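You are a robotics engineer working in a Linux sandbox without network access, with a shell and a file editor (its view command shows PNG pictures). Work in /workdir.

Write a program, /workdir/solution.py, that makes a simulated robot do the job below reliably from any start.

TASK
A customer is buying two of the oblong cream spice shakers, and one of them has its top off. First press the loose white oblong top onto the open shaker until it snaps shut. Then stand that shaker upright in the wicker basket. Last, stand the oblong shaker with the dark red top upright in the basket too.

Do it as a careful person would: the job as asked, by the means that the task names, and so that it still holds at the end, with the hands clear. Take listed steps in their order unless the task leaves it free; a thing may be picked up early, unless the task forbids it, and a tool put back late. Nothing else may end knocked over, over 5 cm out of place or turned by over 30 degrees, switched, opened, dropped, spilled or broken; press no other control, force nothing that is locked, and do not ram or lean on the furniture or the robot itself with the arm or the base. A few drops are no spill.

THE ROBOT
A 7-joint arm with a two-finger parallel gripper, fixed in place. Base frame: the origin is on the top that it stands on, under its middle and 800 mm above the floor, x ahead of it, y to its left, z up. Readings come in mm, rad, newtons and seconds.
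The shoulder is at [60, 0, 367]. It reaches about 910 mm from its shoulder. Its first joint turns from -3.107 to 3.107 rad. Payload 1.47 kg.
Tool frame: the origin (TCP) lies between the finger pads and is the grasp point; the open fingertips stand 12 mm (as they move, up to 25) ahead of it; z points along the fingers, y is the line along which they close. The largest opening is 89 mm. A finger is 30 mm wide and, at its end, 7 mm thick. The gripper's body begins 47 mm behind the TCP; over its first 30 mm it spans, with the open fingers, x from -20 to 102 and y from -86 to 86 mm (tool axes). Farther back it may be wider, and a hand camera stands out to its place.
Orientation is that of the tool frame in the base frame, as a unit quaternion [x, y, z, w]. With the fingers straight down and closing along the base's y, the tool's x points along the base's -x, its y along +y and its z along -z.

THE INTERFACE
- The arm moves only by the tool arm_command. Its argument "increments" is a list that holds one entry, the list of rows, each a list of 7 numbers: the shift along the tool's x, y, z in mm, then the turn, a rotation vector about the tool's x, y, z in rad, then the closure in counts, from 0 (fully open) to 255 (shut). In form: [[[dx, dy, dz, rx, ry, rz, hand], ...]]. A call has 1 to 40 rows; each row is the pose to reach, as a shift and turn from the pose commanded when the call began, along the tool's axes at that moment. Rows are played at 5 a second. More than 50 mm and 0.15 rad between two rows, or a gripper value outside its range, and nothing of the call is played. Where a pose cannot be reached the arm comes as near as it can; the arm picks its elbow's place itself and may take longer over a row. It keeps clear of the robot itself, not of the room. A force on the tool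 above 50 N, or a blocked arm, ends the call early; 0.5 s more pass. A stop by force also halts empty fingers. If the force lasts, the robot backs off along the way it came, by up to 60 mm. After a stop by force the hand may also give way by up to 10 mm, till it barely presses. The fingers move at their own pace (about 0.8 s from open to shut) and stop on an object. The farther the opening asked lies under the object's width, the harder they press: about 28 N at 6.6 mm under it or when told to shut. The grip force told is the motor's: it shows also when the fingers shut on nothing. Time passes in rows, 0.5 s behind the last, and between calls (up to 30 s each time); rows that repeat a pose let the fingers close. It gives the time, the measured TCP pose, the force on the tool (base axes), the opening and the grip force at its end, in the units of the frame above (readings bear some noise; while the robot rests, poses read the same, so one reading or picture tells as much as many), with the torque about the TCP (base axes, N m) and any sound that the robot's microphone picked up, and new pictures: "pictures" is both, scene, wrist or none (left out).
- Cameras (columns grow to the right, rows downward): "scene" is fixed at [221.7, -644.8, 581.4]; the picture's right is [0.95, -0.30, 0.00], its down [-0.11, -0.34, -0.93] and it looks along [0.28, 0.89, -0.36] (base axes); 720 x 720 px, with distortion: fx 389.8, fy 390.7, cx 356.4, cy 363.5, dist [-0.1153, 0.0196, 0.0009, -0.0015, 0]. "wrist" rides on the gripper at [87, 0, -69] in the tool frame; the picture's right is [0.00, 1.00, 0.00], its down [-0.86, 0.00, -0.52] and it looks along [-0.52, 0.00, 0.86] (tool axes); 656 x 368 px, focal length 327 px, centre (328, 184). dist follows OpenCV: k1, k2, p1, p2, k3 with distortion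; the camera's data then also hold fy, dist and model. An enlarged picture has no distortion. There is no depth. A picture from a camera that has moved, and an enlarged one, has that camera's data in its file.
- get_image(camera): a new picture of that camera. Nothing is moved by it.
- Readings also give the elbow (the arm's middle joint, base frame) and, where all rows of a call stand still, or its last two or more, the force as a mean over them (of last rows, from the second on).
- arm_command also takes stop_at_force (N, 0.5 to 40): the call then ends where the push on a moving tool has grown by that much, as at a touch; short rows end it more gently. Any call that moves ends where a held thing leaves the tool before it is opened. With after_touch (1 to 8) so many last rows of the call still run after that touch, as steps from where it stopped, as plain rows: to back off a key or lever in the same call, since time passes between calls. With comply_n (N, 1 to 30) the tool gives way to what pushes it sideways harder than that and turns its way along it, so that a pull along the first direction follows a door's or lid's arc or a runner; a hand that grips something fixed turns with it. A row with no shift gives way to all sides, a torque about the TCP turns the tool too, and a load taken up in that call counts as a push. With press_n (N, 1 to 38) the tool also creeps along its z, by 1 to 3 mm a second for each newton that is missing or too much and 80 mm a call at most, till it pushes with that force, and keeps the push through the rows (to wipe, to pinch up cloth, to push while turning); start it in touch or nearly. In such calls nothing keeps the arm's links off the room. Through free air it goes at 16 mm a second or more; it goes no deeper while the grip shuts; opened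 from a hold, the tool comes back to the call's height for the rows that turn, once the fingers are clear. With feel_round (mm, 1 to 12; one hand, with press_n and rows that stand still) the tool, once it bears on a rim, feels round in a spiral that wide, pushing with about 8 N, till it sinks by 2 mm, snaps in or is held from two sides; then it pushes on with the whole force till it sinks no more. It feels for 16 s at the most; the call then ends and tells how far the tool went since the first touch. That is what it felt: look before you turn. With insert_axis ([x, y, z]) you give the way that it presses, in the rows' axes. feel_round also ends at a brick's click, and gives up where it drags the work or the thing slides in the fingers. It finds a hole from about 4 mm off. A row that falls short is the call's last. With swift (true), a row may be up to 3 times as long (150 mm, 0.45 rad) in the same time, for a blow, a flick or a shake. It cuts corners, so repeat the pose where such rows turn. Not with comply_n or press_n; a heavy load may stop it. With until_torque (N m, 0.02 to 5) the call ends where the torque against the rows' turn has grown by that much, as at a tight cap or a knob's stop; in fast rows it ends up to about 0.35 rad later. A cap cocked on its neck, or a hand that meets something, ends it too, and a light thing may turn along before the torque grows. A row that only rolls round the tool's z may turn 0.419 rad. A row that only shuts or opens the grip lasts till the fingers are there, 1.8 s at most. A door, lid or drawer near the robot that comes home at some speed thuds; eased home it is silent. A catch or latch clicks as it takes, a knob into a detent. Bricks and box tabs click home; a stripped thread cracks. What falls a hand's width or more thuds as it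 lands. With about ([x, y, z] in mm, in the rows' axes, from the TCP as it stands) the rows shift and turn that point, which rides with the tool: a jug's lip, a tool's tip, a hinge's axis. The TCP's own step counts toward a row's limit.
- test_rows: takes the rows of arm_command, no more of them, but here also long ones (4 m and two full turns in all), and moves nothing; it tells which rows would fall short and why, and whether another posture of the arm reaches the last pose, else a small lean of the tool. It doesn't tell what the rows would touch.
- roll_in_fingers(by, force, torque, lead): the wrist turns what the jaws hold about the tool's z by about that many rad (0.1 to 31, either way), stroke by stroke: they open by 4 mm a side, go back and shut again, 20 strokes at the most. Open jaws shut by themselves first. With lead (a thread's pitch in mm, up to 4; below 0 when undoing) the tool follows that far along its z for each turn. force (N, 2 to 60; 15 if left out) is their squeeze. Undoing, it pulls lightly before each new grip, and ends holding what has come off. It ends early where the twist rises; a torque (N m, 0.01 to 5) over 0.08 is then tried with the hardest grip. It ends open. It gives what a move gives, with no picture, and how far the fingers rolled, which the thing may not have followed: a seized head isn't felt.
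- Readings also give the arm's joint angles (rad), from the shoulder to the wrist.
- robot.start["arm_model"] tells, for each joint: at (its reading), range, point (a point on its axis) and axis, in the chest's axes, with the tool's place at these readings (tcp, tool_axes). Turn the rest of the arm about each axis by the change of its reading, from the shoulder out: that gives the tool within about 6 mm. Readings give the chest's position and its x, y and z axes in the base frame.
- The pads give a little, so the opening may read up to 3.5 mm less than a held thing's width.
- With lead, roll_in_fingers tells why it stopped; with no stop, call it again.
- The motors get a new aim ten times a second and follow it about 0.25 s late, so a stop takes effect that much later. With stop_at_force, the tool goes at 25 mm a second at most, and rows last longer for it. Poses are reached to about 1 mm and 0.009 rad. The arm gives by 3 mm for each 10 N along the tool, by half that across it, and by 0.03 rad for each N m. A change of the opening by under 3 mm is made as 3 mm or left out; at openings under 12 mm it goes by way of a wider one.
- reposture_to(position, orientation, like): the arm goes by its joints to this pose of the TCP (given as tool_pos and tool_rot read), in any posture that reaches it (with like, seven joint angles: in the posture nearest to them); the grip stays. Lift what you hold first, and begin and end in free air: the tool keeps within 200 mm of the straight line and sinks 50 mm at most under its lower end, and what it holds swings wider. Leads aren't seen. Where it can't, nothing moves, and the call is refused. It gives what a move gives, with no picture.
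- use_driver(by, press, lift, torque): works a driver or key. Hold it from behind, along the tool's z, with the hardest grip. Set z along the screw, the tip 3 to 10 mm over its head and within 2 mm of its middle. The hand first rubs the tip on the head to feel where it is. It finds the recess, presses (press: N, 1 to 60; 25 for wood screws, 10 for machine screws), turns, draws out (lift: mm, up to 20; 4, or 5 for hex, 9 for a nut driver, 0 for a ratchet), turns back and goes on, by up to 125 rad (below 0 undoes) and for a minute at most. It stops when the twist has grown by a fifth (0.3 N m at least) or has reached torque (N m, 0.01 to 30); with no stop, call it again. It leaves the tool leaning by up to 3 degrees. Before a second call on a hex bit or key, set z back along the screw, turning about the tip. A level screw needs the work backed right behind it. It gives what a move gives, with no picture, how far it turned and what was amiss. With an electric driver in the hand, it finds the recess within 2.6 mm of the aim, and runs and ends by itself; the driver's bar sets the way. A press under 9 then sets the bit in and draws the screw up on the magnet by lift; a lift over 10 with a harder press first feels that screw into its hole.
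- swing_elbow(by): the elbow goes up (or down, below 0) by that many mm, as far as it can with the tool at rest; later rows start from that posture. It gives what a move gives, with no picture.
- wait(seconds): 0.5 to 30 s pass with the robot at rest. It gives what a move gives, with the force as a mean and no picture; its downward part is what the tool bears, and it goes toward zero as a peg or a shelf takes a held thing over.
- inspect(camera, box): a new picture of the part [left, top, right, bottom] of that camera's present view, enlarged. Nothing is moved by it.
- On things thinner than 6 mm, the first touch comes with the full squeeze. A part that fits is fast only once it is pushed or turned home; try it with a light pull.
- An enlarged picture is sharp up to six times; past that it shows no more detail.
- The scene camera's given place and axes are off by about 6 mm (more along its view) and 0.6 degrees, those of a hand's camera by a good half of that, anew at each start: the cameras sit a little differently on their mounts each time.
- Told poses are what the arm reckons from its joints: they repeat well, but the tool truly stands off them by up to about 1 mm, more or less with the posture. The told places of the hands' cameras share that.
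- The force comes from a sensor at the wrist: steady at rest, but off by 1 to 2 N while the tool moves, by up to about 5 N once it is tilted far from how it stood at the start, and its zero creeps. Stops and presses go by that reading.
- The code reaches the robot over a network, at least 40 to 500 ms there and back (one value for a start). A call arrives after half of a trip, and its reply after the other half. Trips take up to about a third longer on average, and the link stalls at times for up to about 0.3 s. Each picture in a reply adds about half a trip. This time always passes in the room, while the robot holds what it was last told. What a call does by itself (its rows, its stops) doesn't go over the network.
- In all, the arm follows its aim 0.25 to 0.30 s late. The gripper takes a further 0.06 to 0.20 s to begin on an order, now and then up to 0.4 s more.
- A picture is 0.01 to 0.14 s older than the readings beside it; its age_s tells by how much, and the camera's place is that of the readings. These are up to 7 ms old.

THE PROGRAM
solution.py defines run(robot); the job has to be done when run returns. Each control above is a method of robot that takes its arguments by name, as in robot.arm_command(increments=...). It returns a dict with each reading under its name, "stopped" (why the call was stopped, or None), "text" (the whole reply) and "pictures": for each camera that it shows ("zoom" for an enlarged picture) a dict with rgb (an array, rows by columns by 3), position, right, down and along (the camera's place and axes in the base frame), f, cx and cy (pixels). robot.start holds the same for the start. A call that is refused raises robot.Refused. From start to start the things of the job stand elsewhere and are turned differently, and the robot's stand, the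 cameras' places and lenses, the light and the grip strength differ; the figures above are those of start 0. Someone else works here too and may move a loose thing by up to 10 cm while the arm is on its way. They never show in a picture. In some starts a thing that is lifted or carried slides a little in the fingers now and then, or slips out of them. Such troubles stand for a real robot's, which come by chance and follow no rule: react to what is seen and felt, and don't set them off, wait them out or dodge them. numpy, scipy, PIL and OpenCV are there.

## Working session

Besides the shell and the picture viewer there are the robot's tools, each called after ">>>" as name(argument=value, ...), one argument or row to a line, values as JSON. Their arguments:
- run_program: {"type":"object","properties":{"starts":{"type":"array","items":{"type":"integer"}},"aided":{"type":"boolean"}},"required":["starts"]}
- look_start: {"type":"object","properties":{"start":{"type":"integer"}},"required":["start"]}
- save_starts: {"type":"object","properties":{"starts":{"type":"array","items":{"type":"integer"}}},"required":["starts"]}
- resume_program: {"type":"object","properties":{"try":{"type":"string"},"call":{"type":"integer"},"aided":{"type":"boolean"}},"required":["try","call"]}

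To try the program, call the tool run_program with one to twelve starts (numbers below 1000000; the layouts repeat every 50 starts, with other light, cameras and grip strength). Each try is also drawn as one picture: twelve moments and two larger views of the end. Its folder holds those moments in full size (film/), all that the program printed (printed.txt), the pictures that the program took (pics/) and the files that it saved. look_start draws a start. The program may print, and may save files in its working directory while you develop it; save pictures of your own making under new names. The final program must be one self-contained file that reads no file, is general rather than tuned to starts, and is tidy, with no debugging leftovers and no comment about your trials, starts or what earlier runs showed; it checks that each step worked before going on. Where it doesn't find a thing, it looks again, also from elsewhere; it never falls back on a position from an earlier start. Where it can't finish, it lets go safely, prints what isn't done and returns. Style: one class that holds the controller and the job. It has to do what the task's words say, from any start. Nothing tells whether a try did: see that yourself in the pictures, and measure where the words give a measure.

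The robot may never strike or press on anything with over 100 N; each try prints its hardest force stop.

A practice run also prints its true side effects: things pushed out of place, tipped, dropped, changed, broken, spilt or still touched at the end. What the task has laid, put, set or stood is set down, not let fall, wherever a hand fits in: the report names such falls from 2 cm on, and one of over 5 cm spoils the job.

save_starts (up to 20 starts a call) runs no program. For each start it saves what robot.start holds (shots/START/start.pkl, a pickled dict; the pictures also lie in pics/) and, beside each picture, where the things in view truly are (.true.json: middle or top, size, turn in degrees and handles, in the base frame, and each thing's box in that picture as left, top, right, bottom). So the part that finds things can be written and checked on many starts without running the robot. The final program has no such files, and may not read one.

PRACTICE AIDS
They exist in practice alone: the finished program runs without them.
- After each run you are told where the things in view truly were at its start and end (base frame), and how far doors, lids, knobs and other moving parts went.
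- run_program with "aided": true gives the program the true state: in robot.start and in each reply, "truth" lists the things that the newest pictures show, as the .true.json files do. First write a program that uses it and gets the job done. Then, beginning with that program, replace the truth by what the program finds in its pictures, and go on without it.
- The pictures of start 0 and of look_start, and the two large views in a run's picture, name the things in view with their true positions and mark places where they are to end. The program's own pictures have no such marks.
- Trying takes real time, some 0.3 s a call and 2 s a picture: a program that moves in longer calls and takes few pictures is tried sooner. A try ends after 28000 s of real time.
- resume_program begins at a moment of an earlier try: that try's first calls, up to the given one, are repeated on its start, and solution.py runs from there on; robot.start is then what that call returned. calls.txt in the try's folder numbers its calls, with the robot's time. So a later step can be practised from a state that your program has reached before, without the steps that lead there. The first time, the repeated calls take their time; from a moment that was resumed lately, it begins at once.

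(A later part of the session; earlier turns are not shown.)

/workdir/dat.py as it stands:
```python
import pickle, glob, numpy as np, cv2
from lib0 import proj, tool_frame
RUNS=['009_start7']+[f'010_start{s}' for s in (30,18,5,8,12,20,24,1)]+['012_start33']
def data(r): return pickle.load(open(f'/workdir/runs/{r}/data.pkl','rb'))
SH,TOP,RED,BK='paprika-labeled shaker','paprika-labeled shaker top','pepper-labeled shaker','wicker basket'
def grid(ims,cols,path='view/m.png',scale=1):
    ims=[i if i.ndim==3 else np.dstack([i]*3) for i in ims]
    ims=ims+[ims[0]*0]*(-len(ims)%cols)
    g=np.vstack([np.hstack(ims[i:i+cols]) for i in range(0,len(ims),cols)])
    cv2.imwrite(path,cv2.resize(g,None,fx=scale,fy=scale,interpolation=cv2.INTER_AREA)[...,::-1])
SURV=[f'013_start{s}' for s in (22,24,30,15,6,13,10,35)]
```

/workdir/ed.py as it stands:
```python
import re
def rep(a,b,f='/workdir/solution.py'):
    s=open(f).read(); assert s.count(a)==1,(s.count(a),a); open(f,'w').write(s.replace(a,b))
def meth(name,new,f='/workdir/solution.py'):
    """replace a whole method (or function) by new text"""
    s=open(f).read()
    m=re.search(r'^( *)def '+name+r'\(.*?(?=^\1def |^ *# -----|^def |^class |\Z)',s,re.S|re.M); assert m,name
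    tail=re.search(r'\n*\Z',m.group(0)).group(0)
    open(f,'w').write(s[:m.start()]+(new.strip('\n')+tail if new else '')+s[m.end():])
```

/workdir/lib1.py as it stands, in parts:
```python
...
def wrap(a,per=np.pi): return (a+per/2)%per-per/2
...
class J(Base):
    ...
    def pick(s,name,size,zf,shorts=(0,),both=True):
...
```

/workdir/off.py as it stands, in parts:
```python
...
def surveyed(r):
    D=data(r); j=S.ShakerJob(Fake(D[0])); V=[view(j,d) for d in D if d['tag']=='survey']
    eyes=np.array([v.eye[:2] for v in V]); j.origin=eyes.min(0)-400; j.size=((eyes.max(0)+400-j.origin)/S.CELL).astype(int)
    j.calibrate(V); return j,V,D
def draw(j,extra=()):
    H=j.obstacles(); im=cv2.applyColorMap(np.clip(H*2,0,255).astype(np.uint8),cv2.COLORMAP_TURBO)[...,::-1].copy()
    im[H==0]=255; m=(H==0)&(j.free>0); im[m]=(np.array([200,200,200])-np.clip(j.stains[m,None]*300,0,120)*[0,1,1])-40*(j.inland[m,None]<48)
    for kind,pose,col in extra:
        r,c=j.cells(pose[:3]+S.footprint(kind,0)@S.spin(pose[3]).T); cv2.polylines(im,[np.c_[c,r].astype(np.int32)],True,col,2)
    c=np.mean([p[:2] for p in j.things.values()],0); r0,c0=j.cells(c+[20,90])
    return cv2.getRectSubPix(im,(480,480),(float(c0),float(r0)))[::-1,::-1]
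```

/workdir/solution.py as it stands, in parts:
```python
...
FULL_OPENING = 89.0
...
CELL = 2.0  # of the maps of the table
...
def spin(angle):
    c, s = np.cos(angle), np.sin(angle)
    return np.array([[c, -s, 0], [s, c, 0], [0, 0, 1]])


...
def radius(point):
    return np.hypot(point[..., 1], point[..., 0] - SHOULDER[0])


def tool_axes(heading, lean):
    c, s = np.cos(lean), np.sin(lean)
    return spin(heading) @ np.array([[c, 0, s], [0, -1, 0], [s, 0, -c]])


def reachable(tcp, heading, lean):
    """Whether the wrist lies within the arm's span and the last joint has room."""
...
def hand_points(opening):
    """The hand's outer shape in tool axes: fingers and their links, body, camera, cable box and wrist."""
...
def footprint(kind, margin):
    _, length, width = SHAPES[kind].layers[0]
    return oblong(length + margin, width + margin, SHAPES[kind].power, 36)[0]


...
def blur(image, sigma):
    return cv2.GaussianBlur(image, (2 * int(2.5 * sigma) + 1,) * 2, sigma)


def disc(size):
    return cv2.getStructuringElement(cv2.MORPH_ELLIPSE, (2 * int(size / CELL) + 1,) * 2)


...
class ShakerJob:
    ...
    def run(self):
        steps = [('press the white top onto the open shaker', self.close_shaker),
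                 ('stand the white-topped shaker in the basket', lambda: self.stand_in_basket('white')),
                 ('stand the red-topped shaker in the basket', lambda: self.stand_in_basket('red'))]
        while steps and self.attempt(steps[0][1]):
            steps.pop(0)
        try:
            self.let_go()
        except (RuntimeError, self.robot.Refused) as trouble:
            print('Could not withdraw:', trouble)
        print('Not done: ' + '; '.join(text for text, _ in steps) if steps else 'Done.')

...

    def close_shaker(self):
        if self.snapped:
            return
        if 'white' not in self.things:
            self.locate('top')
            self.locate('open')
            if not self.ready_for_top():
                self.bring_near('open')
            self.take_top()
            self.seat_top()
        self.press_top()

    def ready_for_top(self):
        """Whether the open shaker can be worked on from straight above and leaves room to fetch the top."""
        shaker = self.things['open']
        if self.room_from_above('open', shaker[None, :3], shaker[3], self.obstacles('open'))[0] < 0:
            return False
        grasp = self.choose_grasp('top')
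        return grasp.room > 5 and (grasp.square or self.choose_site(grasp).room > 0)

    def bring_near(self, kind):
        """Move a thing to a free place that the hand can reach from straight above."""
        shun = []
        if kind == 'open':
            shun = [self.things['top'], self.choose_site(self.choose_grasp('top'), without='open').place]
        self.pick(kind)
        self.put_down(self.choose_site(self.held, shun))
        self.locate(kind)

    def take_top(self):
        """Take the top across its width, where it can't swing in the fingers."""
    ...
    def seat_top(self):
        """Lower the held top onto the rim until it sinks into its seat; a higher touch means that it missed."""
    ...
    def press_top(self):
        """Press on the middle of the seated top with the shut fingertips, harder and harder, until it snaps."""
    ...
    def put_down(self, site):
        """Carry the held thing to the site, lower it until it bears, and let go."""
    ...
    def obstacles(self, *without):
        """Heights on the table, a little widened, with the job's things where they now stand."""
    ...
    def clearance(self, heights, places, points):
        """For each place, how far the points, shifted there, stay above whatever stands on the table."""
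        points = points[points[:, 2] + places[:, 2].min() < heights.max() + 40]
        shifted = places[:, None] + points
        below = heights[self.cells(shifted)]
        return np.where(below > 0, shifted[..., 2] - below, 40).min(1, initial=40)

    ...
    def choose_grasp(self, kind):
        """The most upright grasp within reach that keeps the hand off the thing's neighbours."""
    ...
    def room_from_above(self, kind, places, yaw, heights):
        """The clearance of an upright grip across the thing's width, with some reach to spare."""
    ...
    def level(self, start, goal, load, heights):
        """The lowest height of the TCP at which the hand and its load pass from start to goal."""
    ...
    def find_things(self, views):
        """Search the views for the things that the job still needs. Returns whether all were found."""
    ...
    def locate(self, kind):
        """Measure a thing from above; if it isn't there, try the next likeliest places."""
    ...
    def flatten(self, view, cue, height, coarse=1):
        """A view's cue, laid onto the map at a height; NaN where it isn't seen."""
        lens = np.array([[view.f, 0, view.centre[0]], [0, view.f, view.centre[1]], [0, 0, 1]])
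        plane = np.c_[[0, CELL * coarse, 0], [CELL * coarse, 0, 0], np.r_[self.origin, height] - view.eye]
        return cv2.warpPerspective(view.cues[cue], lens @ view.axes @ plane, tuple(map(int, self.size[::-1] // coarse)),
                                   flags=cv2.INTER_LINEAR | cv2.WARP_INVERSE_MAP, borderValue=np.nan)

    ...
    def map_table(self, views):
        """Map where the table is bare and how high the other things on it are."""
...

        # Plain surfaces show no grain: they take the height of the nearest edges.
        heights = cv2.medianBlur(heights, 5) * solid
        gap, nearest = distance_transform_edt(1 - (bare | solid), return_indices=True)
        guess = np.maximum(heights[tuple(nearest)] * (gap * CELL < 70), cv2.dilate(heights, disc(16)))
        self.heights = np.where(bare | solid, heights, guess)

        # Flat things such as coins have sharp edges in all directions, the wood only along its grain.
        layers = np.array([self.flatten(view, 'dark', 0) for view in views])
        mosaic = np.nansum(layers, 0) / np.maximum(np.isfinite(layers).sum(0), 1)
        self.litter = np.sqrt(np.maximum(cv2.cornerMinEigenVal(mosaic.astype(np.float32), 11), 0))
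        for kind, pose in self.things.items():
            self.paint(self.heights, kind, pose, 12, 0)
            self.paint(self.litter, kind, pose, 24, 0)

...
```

View /workdir/view/m.png

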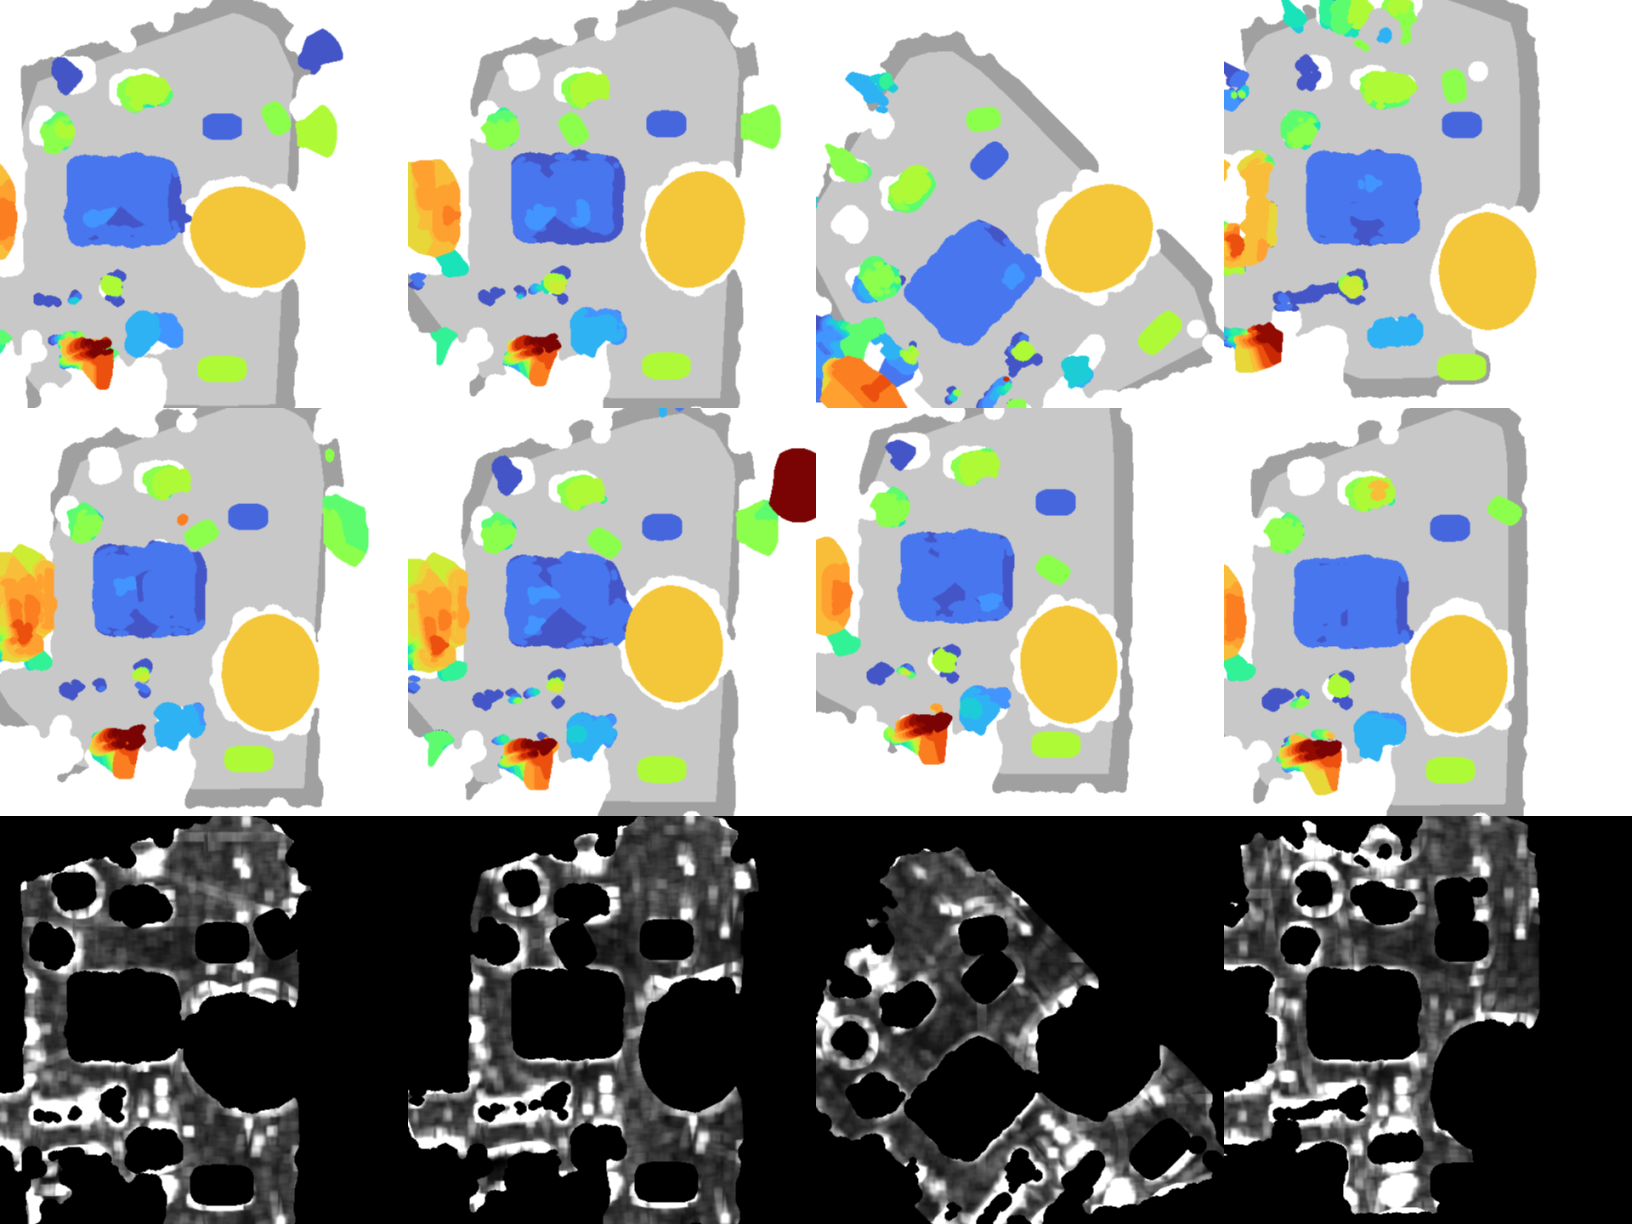

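```bash
cd /workdir; python3 - <<'E'
from ed import *
rep("""        layers = np.array([self.flatten(view, 'dark', 0) for view in views])
        mosaic = np.nansum(layers, 0) / np.maximum(np.isfinite(layers).sum(0), 1)
        self.litter = np.sqrt(np.maximum(cv2.cornerMinEigenVal(mosaic.astype(np.float32), 11), 0))
""","""        corners = []
        for view in views:
            dx, dy = np.gradient(self.flatten(view, 'dark', 0))
            xx, xy, yy = (blur(product, 3) for product in (dx * dx, dx * dy, dy * dy))
            corners.append((xx + yy) / 2 - np.hypot((xx - yy) / 2, xy))
        self.litter = np.clip(np.nan_to_num(np.fmin.reduce(corners)) / 0.0002 - 0.5, 0, 1)
""")
meth('close_shaker','''
    def close_shaker(self):
        if self.snapped:
            return
        if 'white' not in self.things:
            self.locate('top')
            self.locate('open')
            if not self.shaker_may_stay():
                self.bring_near('open')
            self.take_top()
            self.seat_top()
        self.press_top()
''')
meth('ready_for_top','''
    def shaker_may_stay(self):
        """Whether the open shaker can be worked on from straight above and leaves room to fetch the top."""
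        shaker = self.things['open']
        room = self.room_from_above('open', shaker[None, :3], shaker[3], self.obstacles('open'))[0]
        return room > 3 and self.cost_of_top() < 2.0
''')
meth('bring_near','''
    def bring_near(self, kind):
        """Move a thing to a free place that the hand can reach from straight above."""
        self.pick(kind)
        self.put_down(self.choose_site(self.held))
        self.locate(kind)
''')
meth('choose_site','''
    def cost_of_top(self):
        """How hard it is, as things stand, to get a square hold on the top."""
        grasp = self.choose_grasp('top')
        return grasp.cost + (0 if grasp.square else min((site.cost for site in self.sites(grasp)), default=9))

    def choose_site(self, grasp):
        """The best place for a thing; the open shaker is also to stay out of the top's way."""
        sites = self.sites(grasp)
        if not sites:
            raise RuntimeError('no free place on the table')
        if grasp.kind == 'open' and 'top' in self.things:
            stood = self.things['open']
            for site in sites:
                self.things['open'] = np.r_[site.place, site.pose[3] + grasp.yaw]
                site.cost += self.cost_of_top()
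            self.things['open'] = stood
        return min(sites, key=lambda site: site.cost)

    def sites(self, grasp):
        """Some free places on the table where the hand can set a thing down and then take it from above."""
        kind, heights = grasp.kind, self.obstacles(grasp.kind)
        free = (self.free > 0) & (heights == 0)
        elbow_room = distance_transform_edt(free) * CELL
        places = np.argwhere(((elbow_room > 24) & (self.inland > 48))[::4, ::4]) * 4 * CELL + self.origin
        places = np.c_[places, np.zeros(len(places))][(radius(places) > 270) & (radius(places) < 704)]
        cells = self.cells(places)
        base_cost = (np.linalg.norm(places[:, :2] - grasp.pose[:2], axis=1) / 300
                     + cv2.dilate(self.litter, disc(28))[cells]
                     + np.maximum(70 - self.inland[cells], 0) / 60 + np.maximum(45 - elbow_room[cells], 0) / 50)
        hand = hand_points(min(grasp.width + 17, FULL_OPENING))
        headings = np.arange(24) * np.pi / 12
        costs = np.full((len(headings), len(places)), np.inf)
        for cost, heading in zip(costs, headings):
            axes, yaw = tool_axes(heading, grasp.lean), heading + grasp.yaw
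            tcps = places - axes @ grasp.offset
            usable = (reachable(tcps, heading, grasp.lean) & (radius(tcps - 200 * axes[:, 2]) > 230)
                      & free[self.cells(places[:, None] + footprint(kind, 2) @ spin(yaw).T)].all(1))
            if usable.any():
                room = np.minimum(self.clearance(heights, tcps[usable], hand @ axes.T),
                                  self.room_from_above(kind, places[usable], yaw, heights))
                cost[usable] = (base_cost[usable] + 0.25 * np.maximum(10 - room, 0)
                                + 0.15 * abs(wrap(heading - grasp.pose[3])))
        sites = []
        while len(sites) < 8 and np.isfinite(costs).any():
            turn, index = np.unravel_index(costs.argmin(), costs.shape)
            place, heading = places[index], headings[turn]
            pose = np.r_[place - tool_axes(heading, grasp.lean) @ grasp.offset, heading, grasp.lean]
            lift = self.level(grasp.pose, pose, grasp, heights) - pose[2]
            sites.append(Record(place=place, pose=pose, cost=costs[turn, index] + lift / 120, enclosed=False))
            costs[:, np.linalg.norm(places - place, axis=1) < 40] = np.inf
        return sites
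''')
E
sed -i 's/j.stains\[m,None\]\*300/j.litter[m,None]*120/' off.py
cat > t1.py <<'E'
from off import *
np.set_printoptions(suppress=True); ims=[]
for r in SURV:
    j,V,D=surveyed(r); ok=j.find_things(V); j.map_table(V); t4=time.time(); ex=[]; s=r[9:]
    if not j.shaker_may_stay():
        g=j.choose_grasp('open'); st=j.choose_site(g)
        s+=f" open {g.pose[3:].round(2)} {g.width:.0f} r{g.room:.0f} -> {st.pose.round(1)} c{st.cost:.2f} lift {j.level(g.pose,st.pose,g,j.obstacles('open'))-g.pose[2]:.0f}"
        ex.append(('open',j.things['open'],(255,0,255))); j.things['open']=np.r_[st.place,st.pose[3]+g.yaw]
    g=j.choose_grasp('top'); st=j.choose_site(g)
    print(s,f"| top {g.pose[3:].round(2)} r{g.room:.0f} -> {st.pose.round(1)} c{st.cost:.2f} lift {j.level(g.pose,st.pose,g,j.obstacles('top'))-g.pose[2]:.0f}",round(time.time()-t4))
    ex.append(('top',np.r_[st.place,st.pose[3]+g.yaw],(0,0,0))); ims.append(draw(j,ex))
grid(ims,4,scale=.85)
E
python3 t1.py
```

```text
22 open [0.46 0.57] 39 r8 -> [ 749.9 -108.2   63.9    1.3    0.6] c2.27 lift 14 | top [-0.    0.35] r40 -> [759.3  80.9  21.8   5.    0.3] c1.12 lift 14 9
24 open [0.51 0.44] 39 r40 -> [514.2 207.1  61.7   0.5   0.4] c2.59 lift 38 | top [-0.    0.35] r40 -> [755.3  63.7  21.8   5.    0.3] c0.63 lift 14 9
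30 open [0.14 0.92] 64 r33 -> [653.6 312.3  60.8   5.5   0.9] c1.60 lift 14 | top [0.78 0.22] r40 -> [615.3 430.6  20.5   0.8   0.2] c0.28 lift 14 7
15 open [0.16 0.65] 39 r40 -> [ 722.3 -225.    61.4    0.3    0.7] c1.58 lift 29 | top [-0.    0.17] r13 -> [756.1 -88.5  20.    0.    0.2] c0.30 lift 14 8
6 open [0.54 0.17] 64 r21 -> [755.3  80.7  62.    0.5   0.2] c1.85 lift 26 | top [-0.    0.35] r8 -> [755.8 -63.   21.8   0.    0.3] c0.65 lift 30 8
13 open [1.   0.31] 39 r20 -> [755.9  81.2  61.9   1.    0.3] c2.21 lift 14 | top [0.   0.35] r8 -> [ 740.4 -110.    21.8    1.6    0.3] c1.03 lift 30 7
10 | top [-0.    0.35] r40 -> [756.4 -71.2  21.8   0.    0.3] c0.53 lift 14 1
35 open [-0.49  0.7 ] 64 r40 -> [755.  -86.8  61.3   5.8   0.7] c1.49 lift 14 | top [0.   0.35] r40 -> [756.7  40.2  21.8   0.    0.3] c0.40 lift 14 6
```

View /workdir/view/m.png

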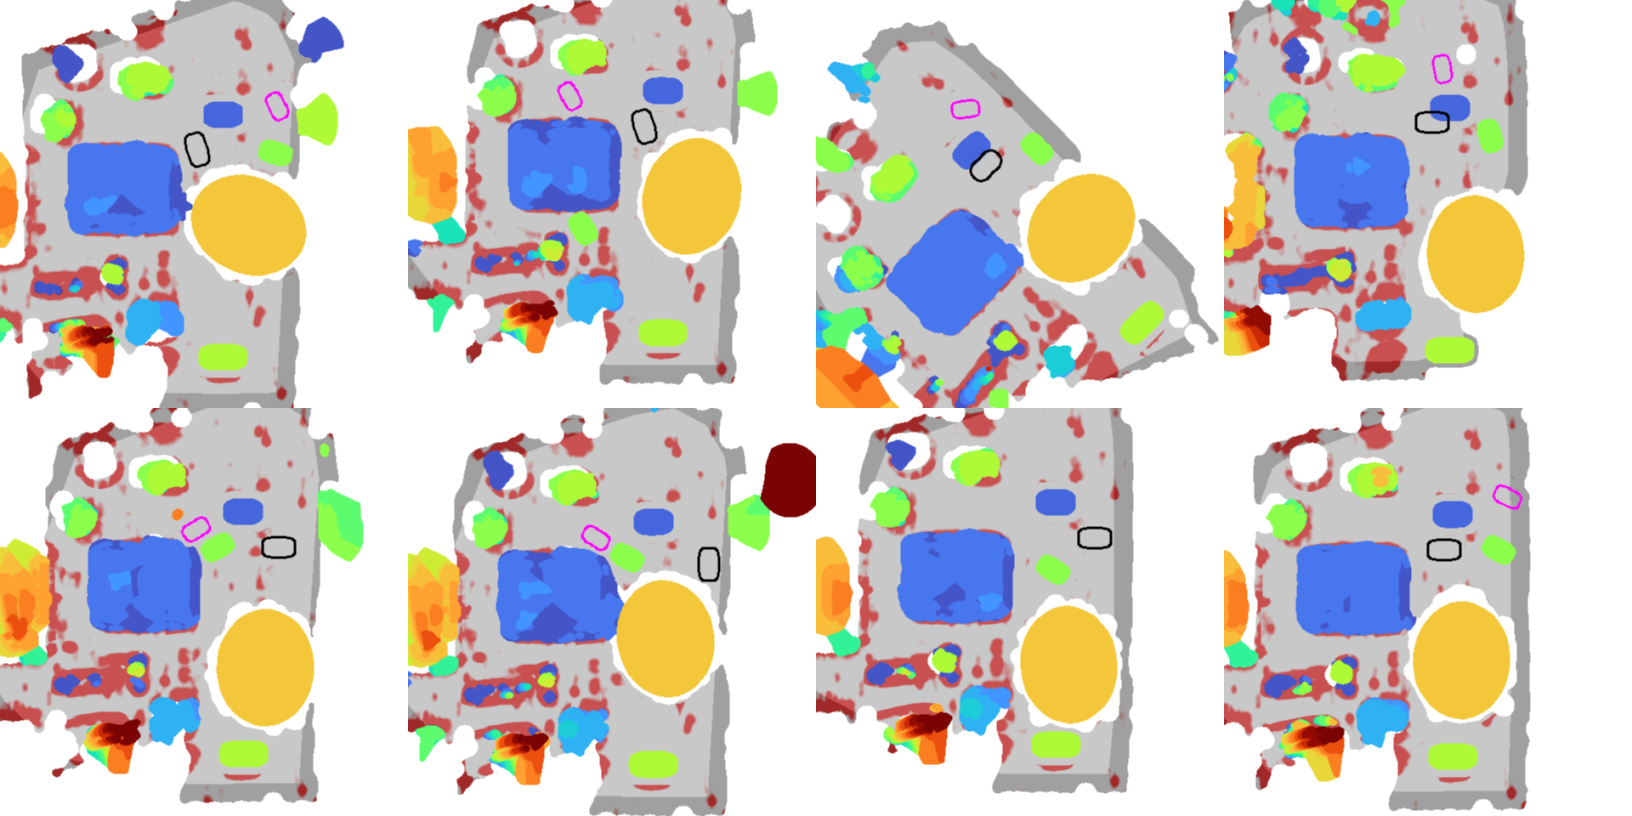

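```bash
cd /workdir && wc solution.py && cp solution.py master_v0.py && sed -n 1,420p solution.py
```

```text
  936  5746 49269 solution.py
"""Snap the white top onto the open shaker, then stand that shaker and the red-topped one in the basket.

Lengths are in mm and angles in rad. A thing's pose is (x, y, z of its foot, yaw of its long axis).
The hand's pose is (x, y, z, heading, lean): its camera side faces the heading, and the lean tips
the fingers from straight down toward the heading.
"""
from types import SimpleNamespace as Record

import cv2
import numpy as np
from scipy.ndimage import distance_transform_edt
from scipy.optimize import least_squares, minimize
from scipy.spatial.transform import Rotation

SHOULDER = np.array([60.0, 0.0, 367.0])
CAMERA = np.array([87.0, 0.0, -69.0])
UP = np.array([0.0, 0.0, 1.0])
RISE = np.array([0.0, 0.0, 1.0, 0.0, 0.0])
LOOK_DOWN = 0.545  # the lean at which the hand camera looks straight down
FULL_OPENING = 89.0
SURVEY_HEIGHT = 376.0
SURVEY_STEP = 0.35
CELL = 2.0  # of the maps of the table
SEAT = 52.0  # height of the top's lower edge where it sits loosely on the shaker
BASKET_FLOOR = 7.0
ATTEMPTS = 6

# layers: (height, half length, half width) of rounded oblongs, the widest first; power: their squareness;
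# cue: what sets the thing off from the table; levels: the heights at which it is searched for;
# hollow: half sizes of an inner edge; sure: the rating from which a find counts.
SHAPES = {
    'open': Record(name='open shaker', layers=((60, 32.1, 19.6), (1, 29.2, 17.8)), power=3.9, cue='pale',
                   levels=(15, 35, 55), hollow=(24, 12), sure=0.4),
    'top': Record(name='white top', layers=((11, 39, 23.5), (0.5, 39, 23.5), (15, 37.3, 22.5)), power=3.8,
                  cue='pale', levels=(4, 11), hollow=None, sure=0.62),
    'white': Record(name='white-topped shaker', layers=((62, 39, 23.5), (51.5, 39, 23.5), (66, 37.3, 22.5)),
                    power=3.8, cue='pale', levels=(56, 66), hollow=None, sure=0.55),
    'red': Record(name='red-topped shaker', layers=((61, 49.8, 23.5), (51.5, 49.8, 23.5), (66, 47.3, 22.1)),
                  power=3.9, cue='red', levels=(56, 66), hollow=None, sure=0.5),
    'basket': Record(name='basket', layers=((79, 131, 106.5),), power=2.0, cue='dark',
                     levels=(79,), hollow=None, sure=0.4),
}


# ---------------------------------------------------------------- geometry

def wrap(angle, period=2 * np.pi):
    return (angle + period / 2) % period - period / 2


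def spin(angle):
    c, s = np.cos(angle), np.sin(angle)
    return np.array([[c, -s, 0], [s, c, 0], [0, 0, 1]])


def bearing(point):
    return np.arctan2(point[..., 1], point[..., 0] - SHOULDER[0])


def radius(point):
    return np.hypot(point[..., 1], point[..., 0] - SHOULDER[0])


def tool_axes(heading, lean):
    c, s = np.cos(lean), np.sin(lean)
    return spin(heading) @ np.array([[c, 0, s], [0, -1, 0], [s, 0, -c]])


def reachable(tcp, heading, lean):
    """Whether the wrist lies within the arm's span and the last joint has room."""
    along = tool_axes(heading, lean)[:, 2]
    wrist = tcp - 247 * along - SHOULDER
    ahead = wrist @ along
    span = np.hypot(ahead, np.linalg.norm(wrist - ahead[..., None] * along, axis=-1) - 76)
    return (span <= 641) & (span >= 125) & (np.abs(wrap(heading - bearing(tcp))) < 1.8)


def drawn_in(pose):
    """The pose, moved toward the robot if it lies beyond the arm's span."""
    pose = np.array(pose, float)
    while radius(pose) > 550 and not reachable(pose[:3], pose[3], pose[4]):
        pose[:3] -= 3 * spin(bearing(pose))[:, 0]
    return pose


def path(start, goal, step):
    """Hand poses up to the goal; the hand turns by way of facing outward, and long ways go round the robot."""
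    start, goal = np.array(start, float), np.array(goal, float)
    for pose in (start, goal):
        pose[3] = bearing(pose) + wrap(pose[3] - bearing(pose))
    change = goal - start
    length = np.linalg.norm(change[:3])
    long_way = np.linalg.norm(change[:2]) > 150
    sweep = bearing(goal) - bearing(start)
    if long_way:
        length = max(length, np.linalg.norm([radius(goal) - radius(start), change[2],
                                             sweep * max(radius(goal), radius(start))]))
    count = int(np.ceil(max(length / step, np.hypot(*change[3:]) / 0.12, 1)))
    share = np.arange(1, count + 1) / count
    poses = start + share[:, None] * change
    if long_way:
        reach = radius(start) + share * (radius(goal) - radius(start))
        angle = bearing(start) + share * sweep
        poses[:, 0], poses[:, 1] = SHOULDER[0] + reach * np.cos(angle), reach * np.sin(angle)
    return poses


def fingertip(opening):
    """How far the fingertips stand ahead of the TCP; they swing forward as they close."""
    return np.sqrt(55 ** 2 - (opening / 2 - 9) ** 2) - 30


def block(xs, ys, zs):
    """Points on the faces of a box."""
    axes = [np.linspace(low, high, int(np.ceil((high - low) / 13)) + 1) for low, high in (xs, ys, zs)]
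    points = np.stack(np.meshgrid(*axes), -1).reshape(-1, 3)
    return points[((points == points.min(0)) | (points == points.max(0))).any(1)]


def hand_points(opening):
    """The hand's outer shape in tool axes: fingers and their links, body, camera, cable box and wrist."""
    half, tip = opening / 2, fingertip(opening)
    finger = np.vstack([block((-15, 15), (half, half + 8), (tip - 18, tip)),
                        block((-15, 15), (half, half + 16), (tip - 42, tip - 18)),
                        block((-18, 18), (half, half + 40), (-80, tip - 46))])
    return np.vstack([finger, finger * [1, -1, 1], block((-20, 102), (-46, 46), (-80, -47)),
                      block((-75, 40), (-36, 36), (-135, -77)), block((-45, 45), (-36, 36), (-200, -135))])


def oblong(length, width, power, count):
    """Evenly spaced points on a rounded oblong of these half sizes, and their outward normals."""
    angle = np.linspace(0, 2 * np.pi, 721)
    unit = np.c_[np.cos(angle), np.sin(angle)]
    unit /= (np.abs(unit) ** power).sum(1, keepdims=True) ** (1 / power)
    arc = np.r_[0, np.cumsum(np.linalg.norm(np.diff(unit * [length, width], axis=0), axis=1))]
    stops = (np.arange(count) + 0.5) / count * arc[-1]
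    unit = np.c_[np.interp(stops, arc, unit[:, 0]), np.interp(stops, arc, unit[:, 1]), np.zeros(count)]
    normals = np.sign(unit) * np.abs(unit) ** (power - 1) / [length, width, 1]
    return unit * [length, width, 0], normals / np.linalg.norm(normals, axis=1, keepdims=True)


def footprint(kind, margin):
    _, length, width = SHAPES[kind].layers[0]
    return oblong(length + margin, width + margin, SHAPES[kind].power, 36)[0]


def silhouette(kind, eye):
    """The points of a thing that form its outline as seen from the eye, and their normals, in its own axes."""
    shape = SHAPES[kind]
    _, length, width = shape.layers[0]
    points, normals = oblong(length, width, shape.power, 72)
    stack = np.array([points * [a / length, b / width, 0] + z * UP for z, a, b in shape.layers])
    spread = ((stack - eye) * normals).sum(-1) / (eye[2] - stack[..., 2])
    return stack[spread.argmax(0), np.arange(len(points))], normals


# ---------------------------------------------------------------- pictures

def blur(image, sigma):
    return cv2.GaussianBlur(image, (2 * int(2.5 * sigma) + 1,) * 2, sigma)


def disc(size):
    return cv2.getStructuringElement(cv2.MORPH_ELLIPSE, (2 * int(size / CELL) + 1,) * 2)


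def project(view, points):
    local = (points - view.eye) @ view.axes.T
    return view.centre + view.f * local[..., :2] / np.maximum(local[..., 2:], 1)


def sample(image, pixels):
    """The image's values at an array (rows, columns, 2) of pixels; NaN outside."""
    return cv2.remap(image, pixels.astype(np.float32), None, cv2.INTER_LINEAR, borderValue=np.nan)


def cues(rgb):
    """Maps in which the things stand out from the wood, in sun and shade alike."""
    r, g, b = np.log(rgb.astype(np.float32) + 6).transpose(2, 0, 1)
    grey = (r + g + b) / 3
    detail = blur(grey, 0.9) - blur(grey, 4)
    gloom = np.maximum(np.median(g) - 0.55 - g, 0)
    return {'pale': blur(2 * b - 1.5 * r - 2.5 * gloom, 0.8), 'red': blur(2 * (r - g), 0.8),
            'dark': blur(-b, 1.5), 'grain': detail / np.sqrt(blur(detail ** 2, 5) + 0.012 ** 2)}


def find_edges(view, kind, pose, reach):
    """Look across the expected outline, up to reach either way, for the steepest fall of the thing's cue."""
    turn = spin(pose[3])
    points, normals = silhouette(kind, (view.eye - pose[:3]) @ turn)
    placed = pose[:3] + points @ turn.T
    pixels = project(view, placed)
    tangent = project(view, placed + np.cross(UP, normals) @ turn.T) - pixels
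    across = tangent[:, ::-1] * [-1, 1] / np.maximum(np.linalg.norm(tangent, axis=1, keepdims=True), 1e-6)
    span = np.clip(reach * view.f / np.linalg.norm(placed.mean(0) - view.eye), 2.5, 40)
    steps = np.arange(-int(2 * span) - 3, int(2 * span) + 4) / 2
    profile = sample(view.cues[SHAPES[kind].cue], pixels[:, None] + steps[:, None] * across[:, None])
    fall, steps = profile[:, :-4] - profile[:, 4:], steps[2:-2]
    seen = np.isfinite(fall).all(1)
    fall = np.nan_to_num(fall)
    best = (fall * (1 - 0.5 * (steps / span) ** 2))[:, 1:-1].argmax(1) + 1
    before, peak, after = (fall[np.arange(len(best)), best + k] for k in (-1, 0, 1))
    offset = steps[best] + np.clip((after - before) / np.maximum(4 * (2 * peak - before - after), 1e-6), -0.5, 0.5)
    return Record(view=view, points=points, pixels=pixels + offset[:, None] * across, across=across,
                  seen=seen, weight=np.clip(peak / 0.22, 0, 1) * seen)


def fit(kind, views, pose, reaches=(8, 4, 2)):
    """Fit a thing's outline to the views. Returns its pose and the share of the outline that lies on an edge."""
    coarse = 2.5 if kind == 'basket' else 1.0
    pose = np.array(pose, float)

    def misses(change):
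        place, turn = pose[:3] + [change[0], change[1], 0], spin(pose[3] + change[2] / 40)
        gaps = [((project(e.view, place + e.points @ turn.T) - e.pixels) * e.across).sum(1) for e in edges]
        return (np.concatenate(gaps) + change[3]) / coarse

    for reach in reaches:
        edges = [find_edges(view, kind, pose, reach * coarse) for view in views]
        edges = [e for e in edges if e.seen.mean() > 0.3]
        if not edges:
            return pose, 0.0
        weight = np.concatenate([e.weight for e in edges])
        # The fourth unknown is how much fatter the picture's blur makes the outline.
        change = least_squares(lambda c: np.r_[misses(c) * weight, c[:3] * 0.03, np.full(6, 0.4 * c[3])],
                               np.zeros(4), loss='soft_l1' if reach > 5 else 'cauchy', f_scale=0.8, max_nfev=20).x
        on_edge = weight * np.exp(-0.5 * (misses(change) / 1.3) ** 2)
        pose = pose + [change[0], change[1], 0, change[2] / 40]
    return pose, on_edge.sum() / sum(e.seen.sum() for e in edges)


class ShakerJob:
    """The controller, with what it knows of the table, and the job."""

    def __init__(self, robot):
        self.robot = robot
        self.closure = 0.0
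        self.held = None
        self.snapped = False
        self.mount = Record(shift=np.zeros(3), turn=np.zeros(3), zoom=1.0, known=False)
        self.columns = [0.0, SURVEY_STEP, -SURVEY_STEP]
        self.things = {}
        self.runners_up = {}
        self.heights = None
        self.read(robot.start)

    # ------------------------------------------------------------ the job

    def run(self):
        steps = [('press the white top onto the open shaker', self.close_shaker),
                 ('stand the white-topped shaker in the basket', lambda: self.stand_in_basket('white')),
                 ('stand the red-topped shaker in the basket', lambda: self.stand_in_basket('red'))]
        while steps and self.attempt(steps[0][1]):
            steps.pop(0)
        try:
            self.let_go()
        except (RuntimeError, self.robot.Refused) as trouble:
            print('Could not withdraw:', trouble)
        print('Not done: ' + '; '.join(text for text, _ in steps) if steps else 'Done.')

    def attempt(self, step):
        """Try a step; after any trouble put down what is held, look the table over and try again."""
        troubled = False
        for _ in range(ATTEMPTS):
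            try:
                if troubled or self.heights is None:
                    self.let_go()
                    self.survey()
                step()
                return True
            except (RuntimeError, self.robot.Refused) as trouble:
                print('Trouble:', trouble)
                troubled = True
        return False

    def close_shaker(self):
        if self.snapped:
            return
        if 'white' not in self.things:
            self.locate('top')
            self.locate('open')
            if not self.shaker_may_stay():
                self.bring_near('open')
            self.take_top()
            self.seat_top()
        self.press_top()

    def shaker_may_stay(self):
        """Whether the open shaker can be worked on from straight above and leaves room to fetch the top."""
        shaker = self.things['open']
        room = self.room_from_above('open', shaker[None, :3], shaker[3], self.obstacles('open'))[0]
        return room > 3 and self.cost_of_top() < 2.0

    def bring_near(self, kind):
        """Move a thing to a free place that the hand can reach from straight above."""
        self.pick(kind)
        self.put_down(self.choose_site(self.held))
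        self.locate(kind)

    def take_top(self):
        """Take the top across its width, where it can't swing in the fingers."""
        for _ in range(3):
            if self.choose_grasp('top').square:
                break
            self.bring_near('top')
        if not self.pick('top').square:
            raise RuntimeError('no square hold on the white top')

    def seat_top(self):
        """Lower the held top onto the rim until it sinks into its seat; a higher touch means that it missed."""
        for nudges in (((0, 0), (0, 0)), ((0, 0), (0, 0.9), (0, -0.9)), ((1.8, 0), (-1.8, 0)), ((0, 1.7), (0, -1.7))):
            seat = self.aim_top()
            self.move(np.r_[seat[:2], self.pose[2], seat[3:]])
            for along, across in nudges:
                goal = seat + np.r_[spin(seat[3]) @ [along, across, 0], 0, 0]
                self.settle(goal + 12 * RISE)
                self.move(self.pose - (self.pose[2] - seat[2] + 3) * RISE, step=1.5, touch=3)
                if self.pose[2] < seat[2] + 3:
                    self.things['white'] = self.things.pop('open')
                    self.release()
                    del self.things['top']
                    return
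                self.move(self.pose + 6 * RISE)
        raise RuntimeError('the top does not sink onto the rim')

    def aim_top(self):
        """Measure the rim and the held top in one picture. Returns the hand's pose that joins them."""
        rim, grasp = self.things['open'], self.held
        for _ in range(3):
            heading = bearing(rim) + wrap(rim[3] - bearing(rim), np.pi)
            seat = np.r_[rim[:3] + SEAT * UP - tool_axes(heading, grasp.lean) @ grasp.offset, heading, grasp.lean]
            back = np.r_[spin(heading) @ [-48, 0, 58], 0, 0]
            self.travel(seat + back)
            view = self.look(mask_load=False)
            top, top_quality = fit('top', [view], np.r_[self.tcp + self.tool @ grasp.offset, heading + grasp.yaw])
            found, rim_quality = fit('open', [view], rim)
            if min(top_quality, rim_quality) < 0.55:
                raise RuntimeError('the rim or the held top is not where it should be')
            moved = np.linalg.norm(found[:2] - rim[:2])
            rim = self.things['open'] = found
            grasp.offset, grasp.yaw = (top[:3] - self.tcp) @ self.tool, wrap(top[3] - self.pose[3], np.pi)
            if moved < 5:
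                break
        turn = wrap(rim[3] - top[3], np.pi)
        return np.r_[rim[:3] + SEAT * UP + spin(turn) @ (self.tcp - top[:3]), self.pose[3] + turn, grasp.lean]

    def press_top(self):
        """Press on the middle of the seated top with the shut fingertips, harder and harder, until it snaps."""
        shaker = self.things['white']
        heading = bearing(shaker) + wrap(shaker[3] - bearing(shaker), np.pi)
        self.travel([shaker[0], shaker[1], 150, heading, 0])
        shaker = self.confirm('white', self.look())
        on_top = np.r_[shaker[:2], SEAT + 15 + fingertip(0), heading, 0]
        self.grip(0)
        self.settle(on_top + 14 * RISE)
        self.move(on_top - 5 * RISE, step=2, touch=3)
        if abs(self.pose[2] - on_top[2]) < 3.2:
            for force in (14, 22, 30, 38, 38):
                if not self.snapped:
                    self.command([[0] * 6 + [self.closure]] * 6, press_n=force, comply_n=2)
        self.move(self.pose + 50 * RISE, step=10, exact=False)
        self.grip(FULL_OPENING)
        if not self.snapped:
            self.things['top'] = self.confirm('white', self.look()) + [0, 0, SEAT, 0]
            self.things['open'] = self.things.pop('white')
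            self.bring_near('top')
            raise RuntimeError('the top did not snap shut')

    def stand_in_basket(self, kind):
        self.locate('basket')
        self.locate(kind)
        if not self.in_basket(kind):
            self.pick(kind)
            self.put_down(self.site_in_basket())
            self.locate('basket')
            self.locate(kind)
            if not self.in_basket(kind):
                raise RuntimeError(f'the {SHAPES[kind].name} does not stand in the basket')

    def in_basket(self, kind):
        basket = self.things['basket']
        along, across, _ = (self.things[kind] - basket)[:3] @ spin(basket[3])
        return np.hypot(along / 100, across / 80) < 1

    def site_in_basket(self):
        """Carry the held shaker over a free half of the basket, and see that the basket is still there."""
        grasp = self.held
        for _ in range(3):
            basket = self.things['basket']
            halves = [basket[:3] + side * spin(basket[3])[:, 0] + BASKET_FLOOR * UP for side in (-42, 42)]
            other = self.things.get('red' if grasp.kind == 'white' else 'white', SHOULDER)
            place = max(halves, key=lambda half: np.linalg.norm(half[:2] - other[:2]))
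            heading = bearing(place) + wrap(basket[3] + np.pi / 2 - grasp.yaw - bearing(place), np.pi)
            pose = np.r_[place - tool_axes(heading, grasp.lean) @ grasp.offset, heading, grasp.lean]
            self.travel(pose + 95 * RISE)
            found, quality = fit('basket', [self.look()], basket)
            if quality > 0.45 and np.linalg.norm(found[:2] - basket[:2]) < 10:
                return Record(place=place, pose=pose, enclosed=True)
            self.move(drawn_in(pose + 240 * RISE + np.r_[spin(heading) @ [70, 0, 0], 0, 0]))
            rating, self.things['basket'] = self.search('basket', [self.look()])[0]
            if rating < 0.2:
                del self.things['basket']
                break
        raise RuntimeError('the basket is not where it was')

    # ------------------------------------------------------------ handling

    def pick(self, kind):
        """Grip a thing, after a last look at it from just in front of the grasp."""
        for _ in range(3):
            grasp, planned = self.choose_grasp(kind), self.things[kind]
            along = np.r_[tool_axes(*grasp.pose[3:])[:, 2], 0, 0]
            self.travel(drawn_in(grasp.pose - 75 * along))
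            change = self.confirm(kind, self.look()) - planned
            if np.linalg.norm(change[:2]) < 4 and abs(change[3]) < 0.1:
                break
        else:
            raise RuntimeError(f'the {SHAPES[kind].name} does not stay in place')
        goal = grasp.pose + [change[0], change[1], 0, change[3], 0]
        self.grip(grasp.opening)
```

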